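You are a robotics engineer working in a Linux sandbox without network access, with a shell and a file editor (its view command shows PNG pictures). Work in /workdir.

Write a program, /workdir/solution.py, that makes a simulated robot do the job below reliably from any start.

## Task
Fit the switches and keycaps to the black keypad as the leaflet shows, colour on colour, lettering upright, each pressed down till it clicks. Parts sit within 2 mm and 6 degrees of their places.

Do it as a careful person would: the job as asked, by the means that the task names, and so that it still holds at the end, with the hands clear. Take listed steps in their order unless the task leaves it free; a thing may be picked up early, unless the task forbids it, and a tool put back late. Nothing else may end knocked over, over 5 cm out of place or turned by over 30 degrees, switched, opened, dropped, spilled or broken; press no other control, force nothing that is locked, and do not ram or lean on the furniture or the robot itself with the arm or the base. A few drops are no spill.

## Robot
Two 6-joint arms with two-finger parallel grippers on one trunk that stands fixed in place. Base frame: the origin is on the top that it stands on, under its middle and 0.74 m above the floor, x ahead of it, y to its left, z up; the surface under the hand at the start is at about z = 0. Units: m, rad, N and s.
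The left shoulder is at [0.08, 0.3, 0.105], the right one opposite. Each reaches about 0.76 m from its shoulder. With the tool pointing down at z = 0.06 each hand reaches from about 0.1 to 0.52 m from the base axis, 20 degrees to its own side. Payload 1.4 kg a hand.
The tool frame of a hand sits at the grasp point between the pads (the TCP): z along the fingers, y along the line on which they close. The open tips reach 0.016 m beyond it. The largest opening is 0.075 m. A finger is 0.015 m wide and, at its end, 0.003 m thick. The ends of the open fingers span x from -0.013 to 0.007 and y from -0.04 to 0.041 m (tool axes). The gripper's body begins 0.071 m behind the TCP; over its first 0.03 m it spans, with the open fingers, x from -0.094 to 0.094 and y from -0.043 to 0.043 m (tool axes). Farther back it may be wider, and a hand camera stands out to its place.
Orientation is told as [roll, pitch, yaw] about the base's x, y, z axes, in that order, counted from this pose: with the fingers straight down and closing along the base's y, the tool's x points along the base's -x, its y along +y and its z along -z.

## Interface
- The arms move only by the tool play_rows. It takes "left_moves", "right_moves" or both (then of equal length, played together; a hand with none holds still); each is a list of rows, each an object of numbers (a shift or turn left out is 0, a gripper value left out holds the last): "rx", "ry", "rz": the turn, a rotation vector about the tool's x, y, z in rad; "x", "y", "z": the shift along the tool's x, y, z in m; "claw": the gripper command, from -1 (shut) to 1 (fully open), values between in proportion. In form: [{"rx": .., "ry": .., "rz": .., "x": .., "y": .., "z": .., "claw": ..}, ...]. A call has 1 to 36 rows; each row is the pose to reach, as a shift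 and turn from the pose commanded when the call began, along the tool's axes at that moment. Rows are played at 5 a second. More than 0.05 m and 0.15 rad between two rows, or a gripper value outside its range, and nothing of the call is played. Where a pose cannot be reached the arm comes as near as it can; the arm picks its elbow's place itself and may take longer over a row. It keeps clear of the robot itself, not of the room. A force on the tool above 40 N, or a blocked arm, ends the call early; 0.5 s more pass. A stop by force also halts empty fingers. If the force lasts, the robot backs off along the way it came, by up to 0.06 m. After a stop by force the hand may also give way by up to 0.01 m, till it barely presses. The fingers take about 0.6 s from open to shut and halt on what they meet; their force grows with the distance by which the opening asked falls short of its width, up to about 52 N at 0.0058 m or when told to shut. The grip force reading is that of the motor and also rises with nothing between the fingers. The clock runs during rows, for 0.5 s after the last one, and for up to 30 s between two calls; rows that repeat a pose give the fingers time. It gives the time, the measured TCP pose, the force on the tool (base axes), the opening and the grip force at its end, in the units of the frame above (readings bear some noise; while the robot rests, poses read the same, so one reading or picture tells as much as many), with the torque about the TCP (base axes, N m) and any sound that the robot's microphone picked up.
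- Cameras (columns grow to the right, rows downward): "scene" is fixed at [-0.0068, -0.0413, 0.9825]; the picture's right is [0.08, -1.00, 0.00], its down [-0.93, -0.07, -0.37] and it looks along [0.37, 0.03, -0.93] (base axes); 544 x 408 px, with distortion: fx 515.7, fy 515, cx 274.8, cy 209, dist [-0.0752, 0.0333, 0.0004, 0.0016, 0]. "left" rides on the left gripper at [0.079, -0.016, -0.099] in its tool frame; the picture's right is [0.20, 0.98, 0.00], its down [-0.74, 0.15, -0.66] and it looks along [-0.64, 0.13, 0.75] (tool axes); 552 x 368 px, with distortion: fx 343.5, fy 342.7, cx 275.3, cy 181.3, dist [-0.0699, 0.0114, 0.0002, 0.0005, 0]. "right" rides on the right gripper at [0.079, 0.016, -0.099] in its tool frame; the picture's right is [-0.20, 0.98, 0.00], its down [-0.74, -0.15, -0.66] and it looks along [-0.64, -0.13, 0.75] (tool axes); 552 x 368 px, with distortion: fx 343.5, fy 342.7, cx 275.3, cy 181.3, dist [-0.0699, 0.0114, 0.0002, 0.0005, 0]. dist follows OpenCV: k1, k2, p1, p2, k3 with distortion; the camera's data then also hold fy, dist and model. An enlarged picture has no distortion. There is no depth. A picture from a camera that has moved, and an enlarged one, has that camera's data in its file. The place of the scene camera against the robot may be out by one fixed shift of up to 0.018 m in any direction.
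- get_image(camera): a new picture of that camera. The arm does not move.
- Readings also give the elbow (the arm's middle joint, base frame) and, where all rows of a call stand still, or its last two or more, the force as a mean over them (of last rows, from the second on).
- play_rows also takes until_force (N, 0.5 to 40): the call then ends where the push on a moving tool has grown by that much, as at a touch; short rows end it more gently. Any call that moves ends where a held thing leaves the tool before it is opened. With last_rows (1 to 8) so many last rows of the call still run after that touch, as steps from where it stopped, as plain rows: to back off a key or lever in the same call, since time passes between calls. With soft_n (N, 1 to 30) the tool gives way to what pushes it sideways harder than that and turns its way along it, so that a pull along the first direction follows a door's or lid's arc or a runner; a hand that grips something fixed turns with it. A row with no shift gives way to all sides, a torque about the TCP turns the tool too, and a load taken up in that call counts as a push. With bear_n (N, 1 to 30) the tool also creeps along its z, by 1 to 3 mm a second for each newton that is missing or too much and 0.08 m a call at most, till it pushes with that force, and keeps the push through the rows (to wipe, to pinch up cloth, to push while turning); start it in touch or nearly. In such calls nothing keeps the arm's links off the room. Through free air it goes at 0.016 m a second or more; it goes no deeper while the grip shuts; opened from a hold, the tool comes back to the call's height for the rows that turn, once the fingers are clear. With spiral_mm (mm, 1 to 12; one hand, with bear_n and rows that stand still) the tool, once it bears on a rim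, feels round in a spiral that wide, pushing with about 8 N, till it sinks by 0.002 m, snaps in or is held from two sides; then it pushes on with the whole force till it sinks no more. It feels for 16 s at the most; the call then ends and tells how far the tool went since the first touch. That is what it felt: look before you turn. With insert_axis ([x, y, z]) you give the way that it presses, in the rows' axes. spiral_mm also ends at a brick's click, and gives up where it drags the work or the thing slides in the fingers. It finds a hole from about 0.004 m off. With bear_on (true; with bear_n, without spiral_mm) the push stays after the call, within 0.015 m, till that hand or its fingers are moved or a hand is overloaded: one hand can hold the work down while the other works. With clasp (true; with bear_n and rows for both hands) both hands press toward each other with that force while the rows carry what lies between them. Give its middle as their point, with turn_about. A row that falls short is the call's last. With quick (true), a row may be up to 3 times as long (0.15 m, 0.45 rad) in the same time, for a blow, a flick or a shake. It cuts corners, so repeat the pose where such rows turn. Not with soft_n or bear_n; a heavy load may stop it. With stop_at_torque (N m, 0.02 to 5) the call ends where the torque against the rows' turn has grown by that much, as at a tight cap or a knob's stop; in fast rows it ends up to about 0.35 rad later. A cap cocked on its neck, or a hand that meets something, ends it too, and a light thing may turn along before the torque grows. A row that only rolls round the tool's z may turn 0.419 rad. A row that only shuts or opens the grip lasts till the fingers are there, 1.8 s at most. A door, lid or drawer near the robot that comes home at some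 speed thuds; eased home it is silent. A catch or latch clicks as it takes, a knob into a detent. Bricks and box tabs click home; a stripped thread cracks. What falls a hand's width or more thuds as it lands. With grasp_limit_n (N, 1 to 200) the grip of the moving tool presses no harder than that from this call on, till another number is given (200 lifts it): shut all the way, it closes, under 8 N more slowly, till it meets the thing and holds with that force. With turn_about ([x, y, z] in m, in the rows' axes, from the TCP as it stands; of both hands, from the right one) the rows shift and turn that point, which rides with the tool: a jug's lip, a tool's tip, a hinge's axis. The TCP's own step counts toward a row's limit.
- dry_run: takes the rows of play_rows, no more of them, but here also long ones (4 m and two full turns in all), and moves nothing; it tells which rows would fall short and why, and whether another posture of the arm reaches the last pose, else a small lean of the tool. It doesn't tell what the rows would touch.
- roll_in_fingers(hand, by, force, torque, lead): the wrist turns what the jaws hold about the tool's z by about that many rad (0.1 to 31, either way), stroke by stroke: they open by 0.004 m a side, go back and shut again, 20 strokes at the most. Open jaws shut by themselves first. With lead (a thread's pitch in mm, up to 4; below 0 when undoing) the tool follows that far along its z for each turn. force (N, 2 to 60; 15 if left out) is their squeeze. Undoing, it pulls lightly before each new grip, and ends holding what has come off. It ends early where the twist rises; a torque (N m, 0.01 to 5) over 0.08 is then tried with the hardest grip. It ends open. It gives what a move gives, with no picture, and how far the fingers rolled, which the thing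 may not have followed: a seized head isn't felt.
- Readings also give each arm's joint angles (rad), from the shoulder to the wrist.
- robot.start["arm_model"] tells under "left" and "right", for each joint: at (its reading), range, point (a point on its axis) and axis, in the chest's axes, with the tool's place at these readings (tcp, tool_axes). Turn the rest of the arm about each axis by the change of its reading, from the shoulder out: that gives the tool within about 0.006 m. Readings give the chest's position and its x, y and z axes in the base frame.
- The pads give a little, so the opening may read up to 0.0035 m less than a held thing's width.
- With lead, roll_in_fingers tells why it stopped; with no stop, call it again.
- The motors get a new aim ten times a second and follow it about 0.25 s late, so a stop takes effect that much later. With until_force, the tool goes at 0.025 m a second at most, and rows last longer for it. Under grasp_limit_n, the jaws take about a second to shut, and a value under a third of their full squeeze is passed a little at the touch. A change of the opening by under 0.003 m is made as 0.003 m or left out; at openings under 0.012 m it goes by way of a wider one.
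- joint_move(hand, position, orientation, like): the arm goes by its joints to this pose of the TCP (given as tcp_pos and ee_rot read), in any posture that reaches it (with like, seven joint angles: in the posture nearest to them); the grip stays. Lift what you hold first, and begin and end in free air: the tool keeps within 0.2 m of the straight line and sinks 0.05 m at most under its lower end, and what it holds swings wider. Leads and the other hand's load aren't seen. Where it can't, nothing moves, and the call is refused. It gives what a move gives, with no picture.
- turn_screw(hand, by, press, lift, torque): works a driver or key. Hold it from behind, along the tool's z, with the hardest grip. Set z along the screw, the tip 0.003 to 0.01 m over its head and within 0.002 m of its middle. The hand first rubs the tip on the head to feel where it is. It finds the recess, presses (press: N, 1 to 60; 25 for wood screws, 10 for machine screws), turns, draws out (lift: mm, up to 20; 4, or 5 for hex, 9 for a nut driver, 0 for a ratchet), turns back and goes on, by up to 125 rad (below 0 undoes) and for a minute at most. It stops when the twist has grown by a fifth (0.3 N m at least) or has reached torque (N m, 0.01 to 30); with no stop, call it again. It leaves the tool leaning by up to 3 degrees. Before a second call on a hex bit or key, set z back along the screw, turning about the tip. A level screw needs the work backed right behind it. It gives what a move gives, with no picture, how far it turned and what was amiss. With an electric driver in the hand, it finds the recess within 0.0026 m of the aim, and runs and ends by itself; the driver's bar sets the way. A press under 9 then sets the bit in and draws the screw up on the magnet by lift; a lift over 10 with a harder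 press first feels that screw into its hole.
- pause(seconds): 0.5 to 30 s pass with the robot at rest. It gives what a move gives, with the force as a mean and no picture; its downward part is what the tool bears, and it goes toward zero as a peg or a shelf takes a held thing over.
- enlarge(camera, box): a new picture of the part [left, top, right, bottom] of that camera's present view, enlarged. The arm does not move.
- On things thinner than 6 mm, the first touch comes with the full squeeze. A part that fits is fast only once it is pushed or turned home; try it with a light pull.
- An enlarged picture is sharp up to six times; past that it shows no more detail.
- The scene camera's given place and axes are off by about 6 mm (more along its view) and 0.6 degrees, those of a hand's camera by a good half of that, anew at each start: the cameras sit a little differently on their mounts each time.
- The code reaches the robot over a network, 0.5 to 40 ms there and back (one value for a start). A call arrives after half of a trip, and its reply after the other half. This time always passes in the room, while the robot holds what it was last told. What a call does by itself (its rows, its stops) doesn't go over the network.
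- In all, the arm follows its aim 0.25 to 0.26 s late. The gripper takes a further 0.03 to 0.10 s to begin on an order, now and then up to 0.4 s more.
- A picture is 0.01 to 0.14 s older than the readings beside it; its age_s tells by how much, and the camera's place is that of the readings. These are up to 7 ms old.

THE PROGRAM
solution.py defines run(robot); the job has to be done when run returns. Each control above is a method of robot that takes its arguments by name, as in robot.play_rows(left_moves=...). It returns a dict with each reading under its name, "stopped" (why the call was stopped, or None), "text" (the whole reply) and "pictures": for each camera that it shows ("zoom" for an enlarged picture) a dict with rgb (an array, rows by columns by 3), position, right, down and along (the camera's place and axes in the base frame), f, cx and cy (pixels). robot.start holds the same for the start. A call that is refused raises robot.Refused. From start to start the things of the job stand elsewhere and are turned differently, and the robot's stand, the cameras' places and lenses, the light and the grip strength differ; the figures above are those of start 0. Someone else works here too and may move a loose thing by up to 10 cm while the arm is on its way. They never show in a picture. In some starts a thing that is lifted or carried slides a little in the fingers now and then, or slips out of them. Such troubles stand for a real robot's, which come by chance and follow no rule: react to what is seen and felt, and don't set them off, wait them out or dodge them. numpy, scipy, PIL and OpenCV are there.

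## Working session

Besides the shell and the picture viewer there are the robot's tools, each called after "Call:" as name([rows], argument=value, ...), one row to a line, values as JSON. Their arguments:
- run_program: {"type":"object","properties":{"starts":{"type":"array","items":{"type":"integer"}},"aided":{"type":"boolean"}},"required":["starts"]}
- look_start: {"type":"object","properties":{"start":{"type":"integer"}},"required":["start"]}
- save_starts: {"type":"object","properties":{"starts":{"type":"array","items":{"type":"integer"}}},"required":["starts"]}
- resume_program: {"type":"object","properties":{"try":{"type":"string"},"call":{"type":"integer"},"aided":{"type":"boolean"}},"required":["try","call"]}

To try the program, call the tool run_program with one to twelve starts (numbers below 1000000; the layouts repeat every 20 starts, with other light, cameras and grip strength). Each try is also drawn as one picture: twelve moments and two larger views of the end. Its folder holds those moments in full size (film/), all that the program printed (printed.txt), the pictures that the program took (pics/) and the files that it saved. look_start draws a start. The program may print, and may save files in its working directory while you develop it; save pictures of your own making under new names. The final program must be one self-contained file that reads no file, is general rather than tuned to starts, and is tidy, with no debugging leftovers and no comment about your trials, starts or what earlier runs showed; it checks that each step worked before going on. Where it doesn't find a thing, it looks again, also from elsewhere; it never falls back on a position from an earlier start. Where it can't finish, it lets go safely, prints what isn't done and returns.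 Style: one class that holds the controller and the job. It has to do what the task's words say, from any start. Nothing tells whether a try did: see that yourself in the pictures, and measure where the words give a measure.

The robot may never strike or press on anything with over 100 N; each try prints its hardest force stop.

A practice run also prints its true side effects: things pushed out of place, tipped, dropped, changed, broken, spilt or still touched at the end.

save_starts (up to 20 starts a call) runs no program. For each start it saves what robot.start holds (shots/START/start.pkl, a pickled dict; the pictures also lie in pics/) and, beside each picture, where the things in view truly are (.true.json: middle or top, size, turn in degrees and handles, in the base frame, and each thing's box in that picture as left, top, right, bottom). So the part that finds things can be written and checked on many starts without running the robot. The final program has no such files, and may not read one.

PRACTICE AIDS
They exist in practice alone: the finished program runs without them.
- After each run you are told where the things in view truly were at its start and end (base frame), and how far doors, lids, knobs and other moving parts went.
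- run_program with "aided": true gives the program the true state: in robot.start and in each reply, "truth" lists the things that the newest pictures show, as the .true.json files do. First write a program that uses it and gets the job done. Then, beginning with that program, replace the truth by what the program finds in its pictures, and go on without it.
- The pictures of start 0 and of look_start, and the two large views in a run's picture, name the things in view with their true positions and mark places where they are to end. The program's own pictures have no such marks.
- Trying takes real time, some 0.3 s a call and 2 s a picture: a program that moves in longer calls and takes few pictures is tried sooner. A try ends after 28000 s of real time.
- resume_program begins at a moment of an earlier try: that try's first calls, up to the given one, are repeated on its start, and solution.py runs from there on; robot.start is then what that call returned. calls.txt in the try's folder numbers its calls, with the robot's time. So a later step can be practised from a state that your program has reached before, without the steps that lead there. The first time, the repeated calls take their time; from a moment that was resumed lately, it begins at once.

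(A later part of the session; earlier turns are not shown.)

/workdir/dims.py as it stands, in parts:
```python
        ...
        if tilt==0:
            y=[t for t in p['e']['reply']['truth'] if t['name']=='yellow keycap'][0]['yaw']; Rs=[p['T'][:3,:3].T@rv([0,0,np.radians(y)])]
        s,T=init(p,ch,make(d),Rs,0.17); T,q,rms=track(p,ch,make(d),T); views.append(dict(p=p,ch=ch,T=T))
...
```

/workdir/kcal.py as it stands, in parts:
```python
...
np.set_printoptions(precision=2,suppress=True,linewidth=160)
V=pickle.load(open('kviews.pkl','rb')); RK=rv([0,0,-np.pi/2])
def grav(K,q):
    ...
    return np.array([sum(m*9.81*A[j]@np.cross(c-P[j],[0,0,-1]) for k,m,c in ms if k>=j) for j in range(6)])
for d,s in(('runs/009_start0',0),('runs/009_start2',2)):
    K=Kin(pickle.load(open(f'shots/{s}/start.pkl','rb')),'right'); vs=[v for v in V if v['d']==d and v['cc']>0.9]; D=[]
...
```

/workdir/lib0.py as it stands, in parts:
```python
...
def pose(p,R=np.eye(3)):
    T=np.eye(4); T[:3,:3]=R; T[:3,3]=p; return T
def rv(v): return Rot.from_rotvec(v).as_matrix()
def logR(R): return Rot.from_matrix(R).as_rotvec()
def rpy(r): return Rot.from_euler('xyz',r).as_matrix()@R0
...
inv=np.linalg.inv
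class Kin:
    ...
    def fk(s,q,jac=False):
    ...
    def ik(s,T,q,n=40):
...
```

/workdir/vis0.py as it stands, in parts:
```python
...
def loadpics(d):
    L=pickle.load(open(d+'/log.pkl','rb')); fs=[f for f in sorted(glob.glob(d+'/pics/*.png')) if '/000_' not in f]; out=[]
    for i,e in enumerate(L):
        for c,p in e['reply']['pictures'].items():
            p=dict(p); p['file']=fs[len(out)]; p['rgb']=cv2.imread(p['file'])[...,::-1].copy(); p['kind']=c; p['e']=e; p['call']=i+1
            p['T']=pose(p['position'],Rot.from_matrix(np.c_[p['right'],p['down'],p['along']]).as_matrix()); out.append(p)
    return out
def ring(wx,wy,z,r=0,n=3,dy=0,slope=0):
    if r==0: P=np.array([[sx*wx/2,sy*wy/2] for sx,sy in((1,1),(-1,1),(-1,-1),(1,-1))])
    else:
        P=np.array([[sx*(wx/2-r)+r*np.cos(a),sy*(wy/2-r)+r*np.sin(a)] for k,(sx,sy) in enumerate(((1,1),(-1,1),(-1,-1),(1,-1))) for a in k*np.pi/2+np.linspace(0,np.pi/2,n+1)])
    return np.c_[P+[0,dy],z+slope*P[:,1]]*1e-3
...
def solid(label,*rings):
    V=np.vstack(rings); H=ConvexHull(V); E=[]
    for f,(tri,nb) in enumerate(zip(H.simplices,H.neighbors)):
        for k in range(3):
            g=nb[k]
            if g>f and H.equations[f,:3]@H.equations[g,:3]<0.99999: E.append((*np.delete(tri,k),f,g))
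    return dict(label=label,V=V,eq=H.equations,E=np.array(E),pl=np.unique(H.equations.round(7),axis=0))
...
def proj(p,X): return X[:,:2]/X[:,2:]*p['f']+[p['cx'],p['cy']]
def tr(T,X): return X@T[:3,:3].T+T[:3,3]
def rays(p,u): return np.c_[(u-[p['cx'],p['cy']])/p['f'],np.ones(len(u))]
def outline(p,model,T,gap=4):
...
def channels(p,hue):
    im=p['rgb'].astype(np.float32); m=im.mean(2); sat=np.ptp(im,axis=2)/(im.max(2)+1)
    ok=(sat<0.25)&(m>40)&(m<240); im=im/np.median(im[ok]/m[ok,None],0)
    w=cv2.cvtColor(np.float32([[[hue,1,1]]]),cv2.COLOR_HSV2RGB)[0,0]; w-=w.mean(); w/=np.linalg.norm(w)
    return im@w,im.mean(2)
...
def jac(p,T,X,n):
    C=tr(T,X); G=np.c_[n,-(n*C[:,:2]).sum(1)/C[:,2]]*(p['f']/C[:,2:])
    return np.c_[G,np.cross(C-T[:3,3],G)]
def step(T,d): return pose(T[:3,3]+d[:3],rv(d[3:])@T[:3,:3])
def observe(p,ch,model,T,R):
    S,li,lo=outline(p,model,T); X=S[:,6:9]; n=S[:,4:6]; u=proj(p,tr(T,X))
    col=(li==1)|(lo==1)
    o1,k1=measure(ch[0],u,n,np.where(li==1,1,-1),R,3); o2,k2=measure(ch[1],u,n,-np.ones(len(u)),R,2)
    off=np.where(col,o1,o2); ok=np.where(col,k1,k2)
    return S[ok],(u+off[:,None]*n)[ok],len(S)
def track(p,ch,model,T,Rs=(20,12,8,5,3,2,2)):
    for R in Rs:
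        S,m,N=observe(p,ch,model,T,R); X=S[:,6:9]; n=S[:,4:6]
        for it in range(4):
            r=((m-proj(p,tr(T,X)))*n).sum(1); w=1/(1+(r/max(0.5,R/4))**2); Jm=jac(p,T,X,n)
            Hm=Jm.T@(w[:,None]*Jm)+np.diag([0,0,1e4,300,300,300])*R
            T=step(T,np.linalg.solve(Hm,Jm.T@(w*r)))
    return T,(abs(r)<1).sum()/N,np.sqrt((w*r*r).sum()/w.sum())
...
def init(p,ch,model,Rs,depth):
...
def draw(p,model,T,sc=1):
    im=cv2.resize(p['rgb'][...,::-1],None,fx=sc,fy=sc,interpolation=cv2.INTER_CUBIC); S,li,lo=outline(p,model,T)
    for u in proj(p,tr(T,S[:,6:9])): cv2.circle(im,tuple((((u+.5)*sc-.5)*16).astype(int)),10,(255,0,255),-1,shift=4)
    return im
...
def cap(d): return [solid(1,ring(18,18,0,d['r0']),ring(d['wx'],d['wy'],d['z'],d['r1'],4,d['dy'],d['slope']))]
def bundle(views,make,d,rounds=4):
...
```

View /workdir/v/a.png

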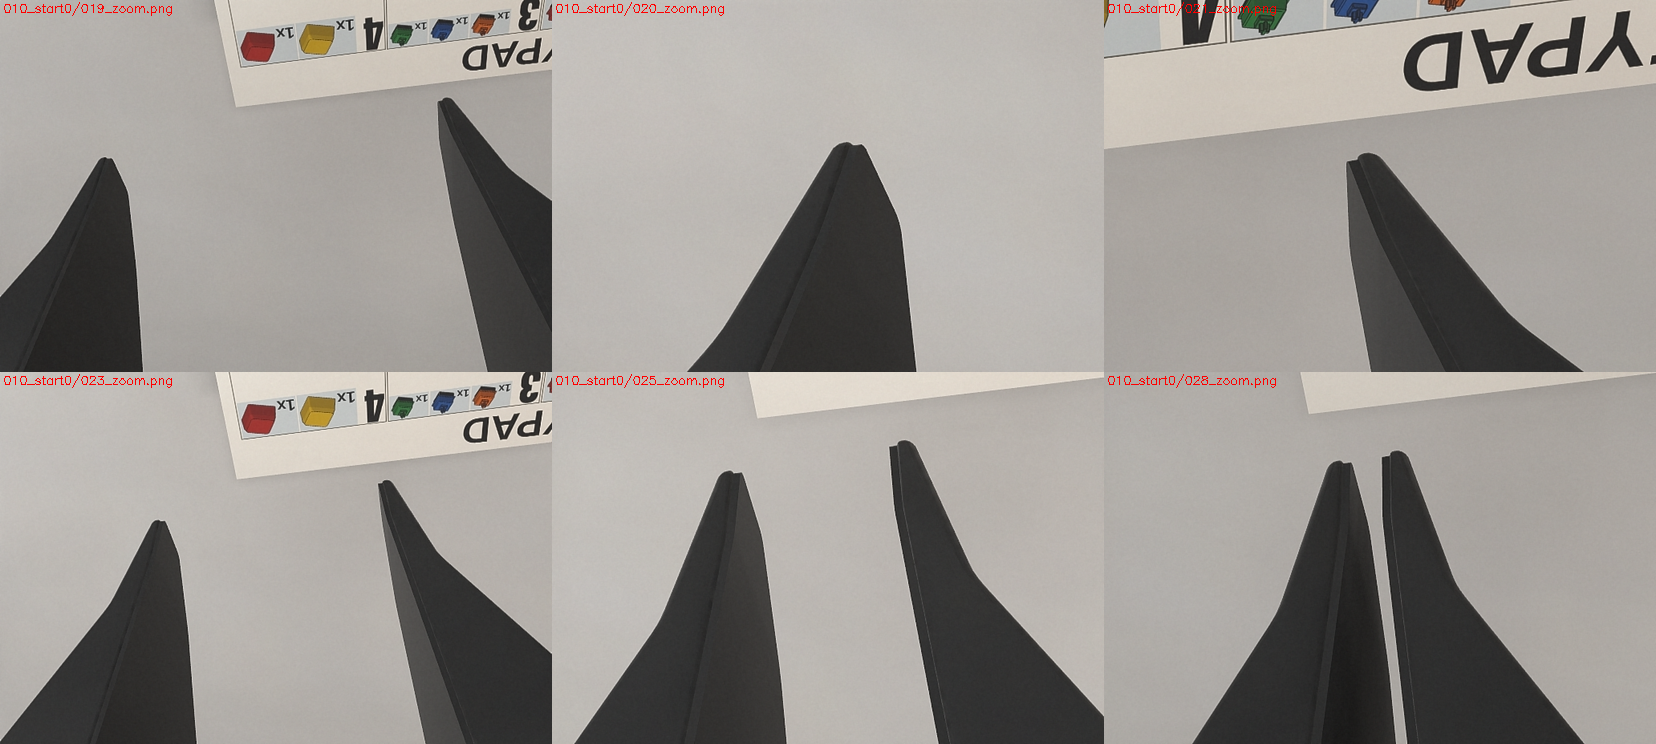

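```bash
cd /workdir; export OMP_NUM_THREADS=1 OPENBLAS_NUM_THREADS=1; cat > fing.py <<'EOF'
exec(open('vis0.py').read())
np.set_printoptions(precision=2,suppress=True,linewidth=160)
# x, y(outward), z in mm, origin at the middle of the tips' end
P=np.array([[4.5,0,-0.4],[-4.5,0,-0.4],[4.5,1.9,0],[4.3,2.9,-1],[-4.5,2.9,-1],[4.8,0.0,-12],[4.5,8,-24],[5,0.8,-24],[-28,0.8,-24],[-26,8,-24],[4.5,15,-40],[5.2,1.5,-40],[-43,1.5,-40],[-40,15,-40]])
IDX=[[0,1,2,3,4,5,6,7,8,9],[6,7,8,9,10,11,12,13]]
def fingers(P,op): return [solid(2,(P[i]*[1,s,1]+[0,s*op*500,0])*1e-3) for s in(1,-1) for i in IDX]
cams=[]
for d in('runs/010_start0','runs/010_start2','runs/011_start5'):
    ps=loadpics(d)
    for h in('left','right'):
        pp=[p for p in ps if p['e']['args']['camera']==h]; l=pp[0]['e']['last']
        Tt=pose(l[h+'_tcp_pos'],rpy(l[h+'_ee_rot'])); T0=inv(pp[0]['T'])@Tt@pose([0,0,0.016])
        for p in pp: p['op']=p['e']['last'][h+'_opening']; g=p['rgb'].astype(np.float32).mean(2); p['ch']=(g*0,g)
        p=pp[0]; S,_,_=outline(p,fingers(P,p['op']),T0); u=proj(p,tr(T0,S[:,6:9])); n=S[:,4:6]; g=p['ch'][1]
        f=lambda x:g[x[:,1].astype(int).clip(0,367),x[:,0].astype(int).clip(0,551)]
        sh=max(((f(u+[a,b]+4*n)-f(u+[a,b]-4*n)).mean(),a,b) for a in range(-50,51,2) for b in range(-50,51,2))
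        T=T0.copy(); T[:2,3]+=np.array(sh[1:])*T[2,3]/p['f']; cams.append(dict(pp=pp,T=T,T0=T0,h=h)); print(d,h,sh,[p['op'] for p in pp])
Pn=P.copy(); N=P.size
for rd,R in enumerate((25,20,15,12,8,8,5,5,4,3,3,2,2,2)):
    H=np.zeros((N+6*len(cams),)*2); g=np.zeros(len(H)); rs=[]
    for ci,c in enumerate(cams):
        T=c['T']; sl=slice(N+6*ci,N+6*ci+6)
        for p in c['pp']:
            S,m,_=observe(p,p['ch'],fingers(P,p['op']),T,R); X=S[:,6:9]; n=S[:,4:6]
            r=((m-proj(p,tr(T,X)))*n).sum(1); w=1/(1+(r/max(.6,R/3))**2); Jp=jac(p,T,X,n); G=Jp[:,:3]@T[:3,:3]*1e-3
            Jm=np.zeros((len(S),len(H))); Jm[:,sl]=Jp
            for row,(k,i,j,t) in enumerate(S[:,:4]):
                s=1 if k<2 else -1; ii=IDX[int(k)%2]
                for v,a in((ii[int(i)],1-t),(ii[int(j)],t)): Jm[row,3*v:3*v+3]+=a*G[row]*[1,s,1]
            H+=Jm.T@(w[:,None]*Jm)*.1; g+=Jm.T@(w*r)*.1; rs+=list(r)
        e=np.r_[c['T0'][:3,3]-T[:3,3],logR(c['T0'][:3,:3]@T[:3,:3].T)]; W=np.r_[[1/.01**2]*3,[1/.01**2]*3]
        H[sl,sl]+=np.diag(W); g[sl]+=W*e
    W=np.full(N,1/1.5**2); W[[0,2]]=100; H[:N,:N]+=np.diag(W); g[:N]+=W*(Pn-P).ravel()
    d=np.linalg.solve(H,g); P=P+d[:N].reshape(-1,3)
    for ci,c in enumerate(cams): c['T']=step(c['T'],d[N+6*ci:N+6*ci+6])
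print(np.percentile(np.abs(rs),[50,90]),'\n',P.round(2).tolist())
for c in cams:
    E=inv(c['T0'])@c['T']; M=c['T0']@inv(c['T']); print(c['h'],'G in nominal',E[:3,3]*1e3,np.degrees(logR(E[:3,:3])),'cam shift',(inv(c['T'])[:3,3]-inv(c['T0'])[:3,3])*1e3)
c=cams[1]; cv2.imwrite('v/a.png',np.hstack([draw(p,fingers(P,p['op']),c['T']) for p in (c['pp'][0],c['pp'][1],c['pp'][4])]))
EOF
python3 fing.py
cat > kp.py <<'EOF'
exec(open('vis0.py').read())
np.set_printoptions(precision=2,suppress=True,linewidth=160)
for d,s in(('runs/011_start5',5),('runs/005_start0',0)):
    K=Kin(pickle.load(open(f'shots/{s}/start.pkl','rb')),'right'); L=pickle.load(open(d+'/log.pkl','rb')); E=[];Tq=[]
    for e in (L[30:] if s==5 else L[2:35]):
        l=e['last']; q=np.array(l['right_joint angles'])[J]; qc,_=K.ik(e['cmd']['right'],q); Jm=K.fk(q,True)[1]
        E.append(qc-q); Tq.append(Jm.T@np.r_[l['right_ft_force'],l['right_torque']])
    E=np.array(E);Tq=np.array(Tq)
    print(np.array([np.polyfit(E[:,j],Tq[:,j],1) for j in range(6)]).T)
EOF
python3 kp.py
```

```text
runs/010_start0 left (np.float32(60.60196), -10, -2) [0.0749, 0.0749, 0.0749, 0.049, 0.0189, 0.0038]
runs/010_start0 right (np.float32(58.029762), -4, 14) [0.0749, 0.0749, 0.0749, 0.049, 0.0189, 0.0038]
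runs/010_start2 left (np.float32(39.332348), -2, -28) [0.075, 0.075, 0.075, 0.049, 0.019, 0.004]
runs/010_start2 right (np.float32(70.223206), -2, -30) [0.075, 0.075, 0.075, 0.049, 0.019, 0.004]
runs/011_start5 left (np.float32(31.6282), 6, -4) [0.0749, 0.0749, 0.0749, 0.049, 0.0189, 0.0038]
runs/011_start5 right (np.float32(60.83038), -14, 8) [0.0749, 0.0749, 0.0749, 0.049, 0.0189, 0.0038]
[0.23 0.72] 
 [[4.48, -0.03, -0.37], [-6.27, 0.0, -0.17], [5.38, 1.97, -0.51], [4.7, 3.1, -0.6], [-4.5, 2.9, -1.0], [4.76, -0.03, -12.7], [4.85, 7.73, -27.18], [4.88, 0.64, -23.99], [-24.89, 0.4, -19.59], [-26.0, 8.0, -24.0], [4.89, 15.39, -45.75], [4.44, 1.73, -42.71], [-41.86, 1.79, -40.12], [-39.58, 14.42, -39.05]]
left G in nominal [-0.33 -2.28  1.99] [ 0.13 -0.05 -0.01] cam shift [ 0.24  2.02 -2.02]
right G in nominal [-2.12 -1.4   0.93] [ 0.15 -0.37  0.18] cam shift [ 1.42  0.84 -1.49]
left G in nominal [ 6.1  -0.92 -3.88] [ 0.13 -0.1  -0.06] cam shift [-6.28  0.74  3.78]
right G in nominal [5.8  0.54 2.12] [-0.14  0.57 -0.22] cam shift [-4.7   0.04 -1.35]
left G in nominal [ 2.8   1.41 -5.6 ] [-0.21  0.13 -0.13] cam shift [-2.51 -0.83  5.71]
right G in nominal [ 0.57 -2.92 -3.99] [ 0.16 -0.02  0.16] cam shift [-0.56  2.4   3.91]
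[[-10.56 -10.17 -32.21   0.71  -0.67  -1.84]
 [  0.01   0.04   0.07   0.08  -0.01   0.01]]
[[-14.17 -26.62 -30.39 -10.82  -0.25  -2.42]
 [ -0.04  -0.19  -0.09  -0.09   0.01   0.01]]
```

View /workdir/v/a.png

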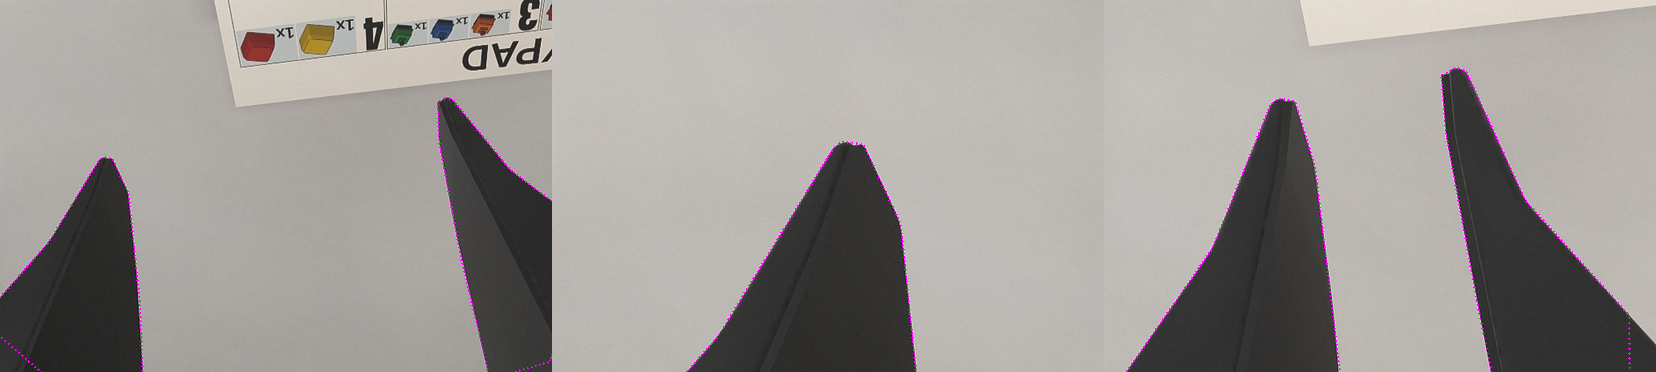

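```bash
cd /workdir; export OMP_NUM_THREADS=1 OPENBLAS_NUM_THREADS=1
cat > d2.py <<'EOF'
exec(open('vis0.py').read())
from scipy.signal import find_peaks
np.set_printoptions(precision=2,suppress=True,linewidth=160)
V=[v for v in pickle.load(open('kviews.pkl','rb')) if v['cc']>0.95]
hs=np.arange(10,24,0.25); sc=np.zeros(len(hs))
for v in V:
    p=v['p']; T=v['T']; o=inv(T)[:3,3]; g=p['rgb'].mean(2)
    if o[1]>-0.09: continue
    for i,h in enumerate(hs):
        f=lambda hh:map_coordinates(g,proj(p,tr(T,np.c_[np.linspace(-.06,.06,30),np.full(30,-.032),np.full(30,-hh*1e-3)]))[:,::-1].T,order=1)
        sc[i]+=(f(h+.4)-f(h-.4)).mean()
print('case height',hs[sc.argmax()])
tm=np.load('tm.npy').max(2); U=(np.arange(1500)-750)*.1; Vv=(350-np.arange(700))*.1
def edges(prof,ax):
    g=np.gradient(gaussian_filter1d(prof,1)); k,_=find_peaks(abs(g),height=abs(g).max()*.35)
    return [round(float((ax[i-4:i+5]*abs(g[i-4:i+5])).sum()/abs(g[i-4:i+5]).sum()),2) for i in k]
print('stripe u',edges(tm[515:528].mean(0),U)); print('stripe v',edges(tm[:,390:480].mean(1)[480:550],Vv[480:550]))
print('label u',edges(tm[600:608].mean(0)[:1150],U)); print('F v',edges(tm[:,408:416].mean(1)[545:640],Vv[545:640]),edges(tm[:,388:392].mean(1)[545:640],Vv[545:640]))
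print('sock u',edges(tm[330:370].mean(0)[100:1150],U[100:])); print('sock v',edges(tm[:,400:460].mean(1)[250:450],Vv[250:450]))
pr=tm[114:146].min(0); k,_=find_peaks(pr,height=150); print('title stems',U[k])
for u in(-7.0+0,-12.5,20.5,24.5): print(u,edges(tm[:,int(750+u*10)-3:int(750+u*10)+4].mean(1)[90:170],Vv[90:170]))
# cap top
Z=[p for d in('runs/009_start0','runs/009_start2') for p in loadpics(d) if p['kind']=='zoom' and p['f']>1500]
CAP=dict(r0=.8,wx=15.35,wy=15.88,z=11,r1=1.92,dy=.28,slope=0); outs=[]
for p in Z[:3]+Z[6:8]:
    ch=channels(p,46); y=[t for t in p['e']['reply']['truth'] if t['name']=='yellow keycap'][0]['yaw']
    s,T=init(p,ch,cap(CAP),[p['T'][:3,:3].T@rv([0,0,np.radians(y)])],.17); T,q,r=track(p,ch,cap(CAP),T)
    a,b=np.meshgrid((np.arange(400)-200)*5e-5,(200-np.arange(400))*5e-5); u=proj(p,tr(T,np.c_[a.ravel(),b.ravel(),0*a.ravel()+.011])).astype(np.float32).reshape(400,400,2)
    o=cv2.remap(p['rgb'][...,::-1].copy(),u[...,0],u[...,1],cv2.INTER_CUBIC)
    for k in range(0,400,40): cv2.line(o,(k,0),(k,400),(255,0,0) if k!=200 else (0,0,255)); cv2.line(o,(0,k),(400,k),(255,0,0) if k!=200 else (0,0,255))
    outs.append(o)
A=np.hstack(outs[:4])
# board plan and leaflet from the scene camera
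p=pickle.load(open('shots/6/start.pkl','rb'))['pictures']['scene']
a,b=np.meshgrid((np.arange(1600)-800)*6e-4,(400-np.arange(600))*6e-4); X=np.c_[.295+b.ravel(),-.03-a.ravel(),0*a.ravel()+.012]
u=cv2.projectPoints((X-p['position'])@np.c_[p['right'],p['down'],p['along']],np.zeros(3),np.zeros(3),np.array([[p['f'],0,p['cx']],[0,p['fy'],p['cy']],[0,0,1]]),p['dist'])[0].astype(np.float32).reshape(600,1600,2)
B=cv2.remap(p['rgb'][...,::-1].copy(),u[...,0],u[...,1],cv2.INTER_CUBIC)
for k in range(-400,450,50): cv2.line(B,(800+int(k/.6),0),(800+int(k/.6),600),(0,160,255)); cv2.line(B,(0,400-int(k/.6)),(1600,400-int(k/.6)),(0,160,255))
cv2.imwrite('v/a.png',np.vstack([A,B]))
p=json.load(open('runs/003_start0/pics/001_zoom.json')); 
for u,z in(((739,23),.265),((16,307),0.0)):
    d=np.array(p['right'])*((u[0] if z==0 else 524)-p['cx'])/p['f']+np.array(p['down'])*(u[1]-p['cy'])/p['f']+p['along']; print(np.array(p['position'])*1e3+d*(z-p['position'][2])/d[2]*1e3)
# nest
def nest(d): return [solid(2,ring(d['w'],d['w'],0,d['r']),ring(d['w'],d['w'],-d['h'],d['r']))]
views=[]
for d in('runs/009_start0','runs/009_start2'):
    p=[p for p in loadpics(d) if p['kind']=='zoom' and 1000<p['f']<1500][0]; print(p['file'])
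p=[p for p in loadpics('runs/009_start0') if p['kind']=='zoom' and 1000<p['f']<1500][0]; ch=channels(p,0); D=dict(w=22,r=2.5,h=9)
T=pose(rays(p,np.array([[290,226]]))[0]*.165,p['T'][:3,:3].T); T,q,r=track(p,ch,nest(D),T); print(q,r,T[2,3],(p['T']@T)[:3,3])
c=np.array([[234,187],[339,175],[347,262],[246,271]]); dd=rays(p,c)@T[:3,:3]; o=inv(T)[:3,3]; print((o+dd*(-o[2]/dd[:,2:]))*1e3)
vs=[dict(p=p,ch=ch,T=T)]; print(bundle(vs,nest,D,4))
EOF
python3 d2.py
```

```text
case height 18.0
stripe u [-58.17, -45.62, -38.02, -25.78, -18.02, -5.73, 1.91, 14.39, 21.91, 34.37]
stripe v [-15.42, -18.62]
label u [-56.45, -55.03, -49.9, -48.58, -36.42, -35.0, -31.19, -29.61, -16.32, -14.94, -11.63, -10.22, -8.81, -7.43, 3.61, 4.98, 8.21, 12.91, 23.59, 25.08, 28.5, 29.87, 31.29, 32.69]
F v [-21.02, -22.07, -23.73, -24.78] [-21.06, -26.91]
sock u [-59.5, -57.55, -53.58, -51.05, -48.63, -45.26, -44.41, -39.53, -37.93, -36.21, -25.31, -24.37, -19.53, -15.62, -13.26, -9.23, -5.3, -4.37, 0.45, 1.71, 15.63, 20.51, 24.86, 34.11, 35.7]
sock v [7.63, 6.56, 2.19, -4.98, -6.46, -7.35]
title stems [-56.3 -53.3 -48.2 -44.4 -44.2 -40.7 -35.5 -30.  -19.3 -18.  -16.8 -15.4 -13.5 -10.9  -8.1  -3.9  -1.1  10.7  13.9  15.7  19.8  23.2  27.4  30. ]
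-7.0 [24.25, 23.45, 20.73, 19.87]
-12.5 [24.22, 23.42]
20.5 [24.19, 20.72, 19.94]
24.5 [24.25, 23.46, 22.54, 21.71, 20.74, 19.92]
[ 706.22 -343.41  265.  ]
[553.43  85.97   0.  ]
runs/009_start0/pics/026_zoom.png
runs/009_start2/pics/030_zoom.png
0.891156462585034 0.24763019172255796 0.1734614144193556 [0.38 0.03 0.02]
[[-7.4  -7.12  0.  ]
 [-7.48  7.07  0.  ]
 [ 7.38  7.08  0.  ]
 [ 7.16 -7.28  0.  ]]
{'w': np.float64(22.067749338795036), 'r': np.float64(2.0504975038348268), 'h': np.float64(8.956267510244954)}
```

View /workdir/v/a.png

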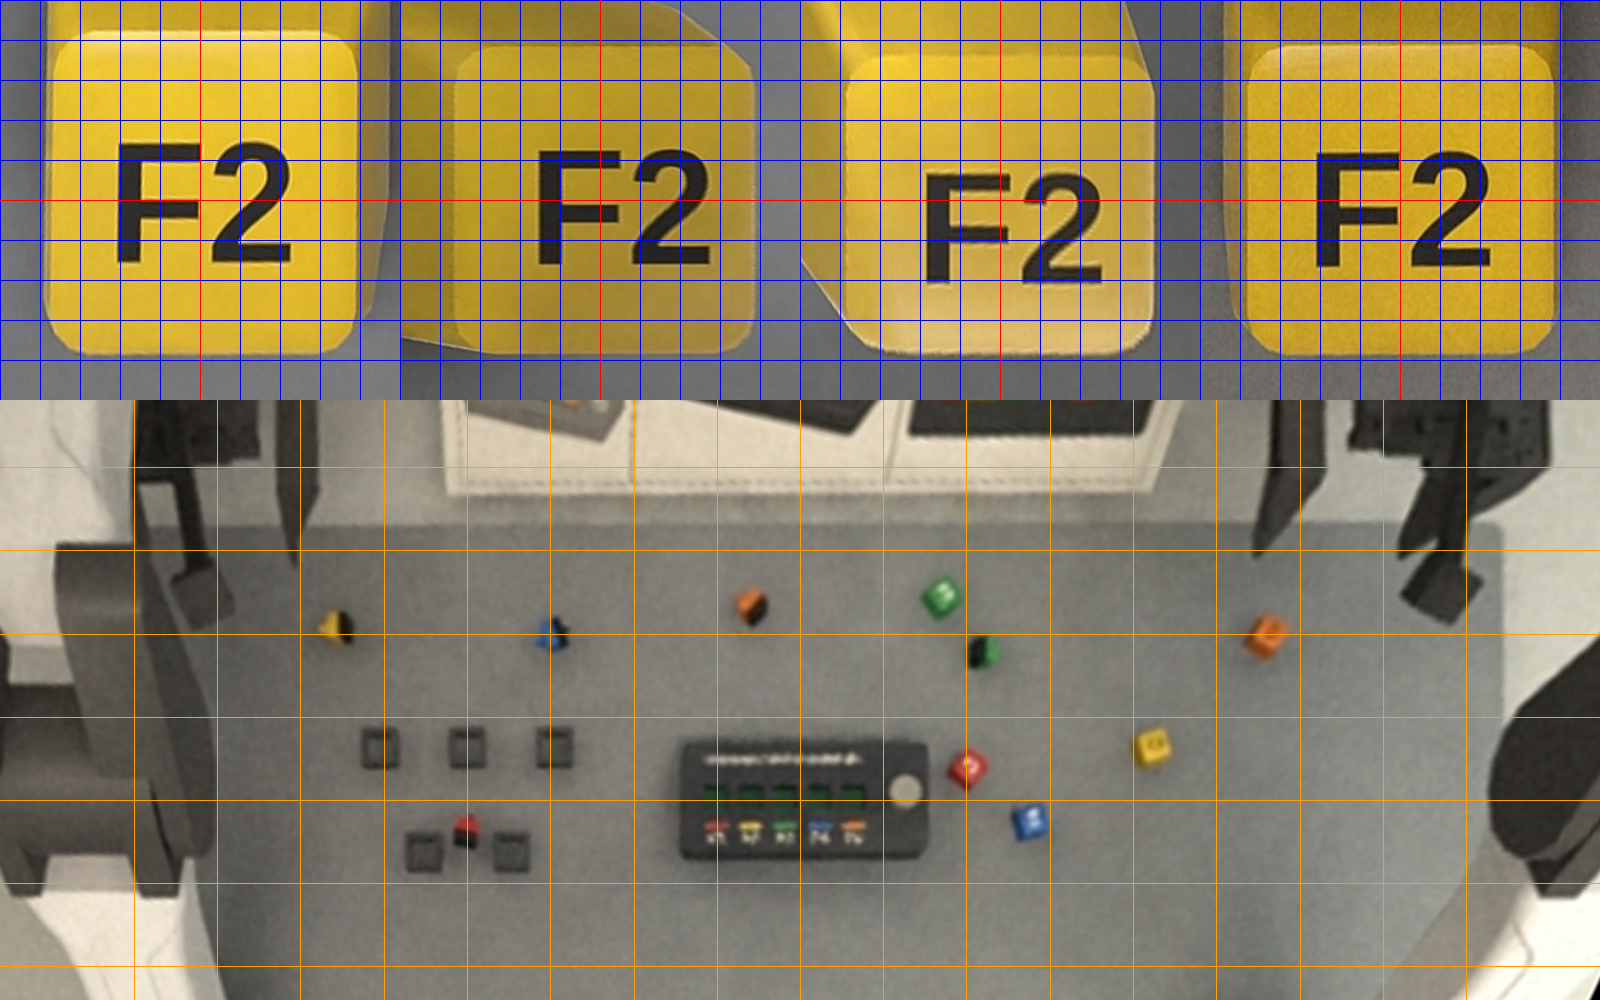

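```bash
cd /workdir && ls && cat lib0.py
```

```text
d2.py
dims.py
e1.py
e2.py
e3.py
e4.py
fing.py
grid.py
hue.py
kcal.py
kp.py
kviews.pkl
lib0.py
mont.py
pics
reach.py
rect.py
runs
shots
solution.py
start0
tm.npy
tmpl.py
v
vis0.py
import numpy as np, pickle, time, cv2
from scipy.spatial.transform import Rotation as Rot
R0=np.diag([-1.,1.,-1.])
J=[0,1,3,4,5,6]
def pose(p,R=np.eye(3)):
    T=np.eye(4); T[:3,:3]=R; T[:3,3]=p; return T
def rv(v): return Rot.from_rotvec(v).as_matrix()
def logR(R): return Rot.from_matrix(R).as_rotvec()
def rpy(r): return Rot.from_euler('xyz',r).as_matrix()@R0
def torpy(R): return Rot.from_matrix(R@R0.T).as_euler('xyz')
inv=np.linalg.inv
class Kin:
    def __init__(s,start,hand):
        m=start['arm_model'][hand]; c=np.array(start['chest position'])
        s.q0=np.array(m['at'])[J]; s.lim=np.array(m['range'])[J]
        s.pt=np.array(m['point'])[J]+c; s.ax=np.array(m['axis'])[J]; s.ax/=np.linalg.norm(s.ax,axis=1)[:,None]
        s.T0=pose(np.array(m['tcp'])+c,Rot.from_matrix(np.array(m['tool_axes']).T).as_matrix())
    def fk(s,q,jac=False):
        T=np.eye(4); A=[];P=[]
        for i in range(6):
            A.append(T[:3,:3]@s.ax[i]); P.append(T[:3,:3]@s.pt[i]+T[:3,3])
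            R=cv2.Rodrigues(s.ax[i]*(q[i]-s.q0[i]))[0]; T=T@pose(s.pt[i]-R@s.pt[i],R)
        T=T@s.T0
        if not jac: return T
        A=np.array(A);P=np.array(P)
        return T,np.vstack([np.cross(A,T[:3,3]-P).T,A.T])
    def ik(s,T,q,n=40):
        q=np.array(q,float)
        for _ in range(n):
            F,Jm=s.fk(q,True)
            e=np.r_[T[:3,3]-F[:3,3],0.2*logR(T[:3,:3]@F[:3,:3].T)]
            if np.linalg.norm(e)<1e-6: break
            Jm[3:]*=0.2
            d=np.linalg.solve(Jm.T@Jm+1e-5*np.eye(6),Jm.T@e); d*=min(1,0.4/abs(d).max())
            q=np.clip(q+d,s.lim[:,0]+.02,s.lim[:,1]-.02)
        return q,np.linalg.norm(e)
class Bot:
    def __init__(s,robot):
        s.r=robot; s.log=[]; s.last=dict(robot.start)
        st=robot.start if 'arm_model' in robot.start else None
        s.kin={h:Kin(st,h) for h in('left','right')}
        s.cmd={}
    def call(s,name,**k):
        r=getattr(s.r,name)(**k)
        s.last.update({a:b for a,b in r.items() if a!='pictures'})
        e={a:b for a,b in r.items() if a!='pictures'}
        e['pictures']={c:{a:b for a,b in p.items() if a!='rgb'} for c,p in r.get('pictures',{}).items()}
        s.log.append(dict(name=name,args=k,reply=e,cmd={h:T.copy() for h,T in s.cmd.items()},last=dict(s.last)))
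        if r.get('stopped'): print('STOP',len(s.log),r['stopped'])
        return r
    def save(s): pickle.dump(s.log,open('log.pkl','wb'))
    def q(s,h): return np.array(s.last[h+'_joint angles'])[J]
    def T(s,h): return pose(s.last[h+'_tcp_pos'],rpy(s.last[h+'_ee_rot']))
    def jm(s,h,T):
        s.cmd[h]=T.copy()
        return s.call('joint_move',hand=h,position=[float(v) for v in T[:3,3]],orientation=[float(v) for v in torpy(T[:3,:3])])
    def rows(s,h,Ts,claw=None,**k):
        C=inv(s.cmd[h]); rows=[]
        for T in Ts:
            D=C@T; row=dict(zip(('x','y','z','rx','ry','rz'),map(float,np.r_[D[:3,3],logR(D[:3,:3])])))
            if claw is not None: row['claw']=claw
            rows.append(row)
        s.cmd[h]=Ts[-1].copy()
        return s.call('play_rows',**{h+'_moves':rows},**k)
    def go(s,h,T,step=0.03,hold=2,claw=None,**k):
        A=s.cmd[h]; w=logR(T[:3,:3]@A[:3,:3].T); d=T[:3,3]-A[:3,3]
        n=int(max(1,np.ceil(np.linalg.norm(d)/step),np.ceil(np.linalg.norm(w)/0.12)))
        Ts=[pose(A[:3,3]+d*i/n,rv(w*i/n)@A[:3,:3]) for i in range(1,n+1)]+[T]*hold
        for i in range(0,len(Ts),36): r=s.rows(h,Ts[i:i+36],claw,**k)
        return r
    def img(s,c): return s.call('get_image',camera=c)['pictures'][c]
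    def zoom(s,c,box): return s.call('enlarge',camera=c,box=[int(v) for v in box])['pictures']['zoom']
    def zoomat(s,c,u,w):
        h=w*2/3; x=np.clip(u[0]-w/2,0,552-w); y=np.clip(u[1]-h/2,0,368-h)
        return s.zoom(c,[x,y,x+w,y+h])
def project(p,X):
    X=np.atleast_2d(X)-p['position']; z=X@p['along']
    return np.c_[p['f']*(X@p['right'])/z+p['cx'],p['f']*(X@p['down'])/z+p['cy']]
```

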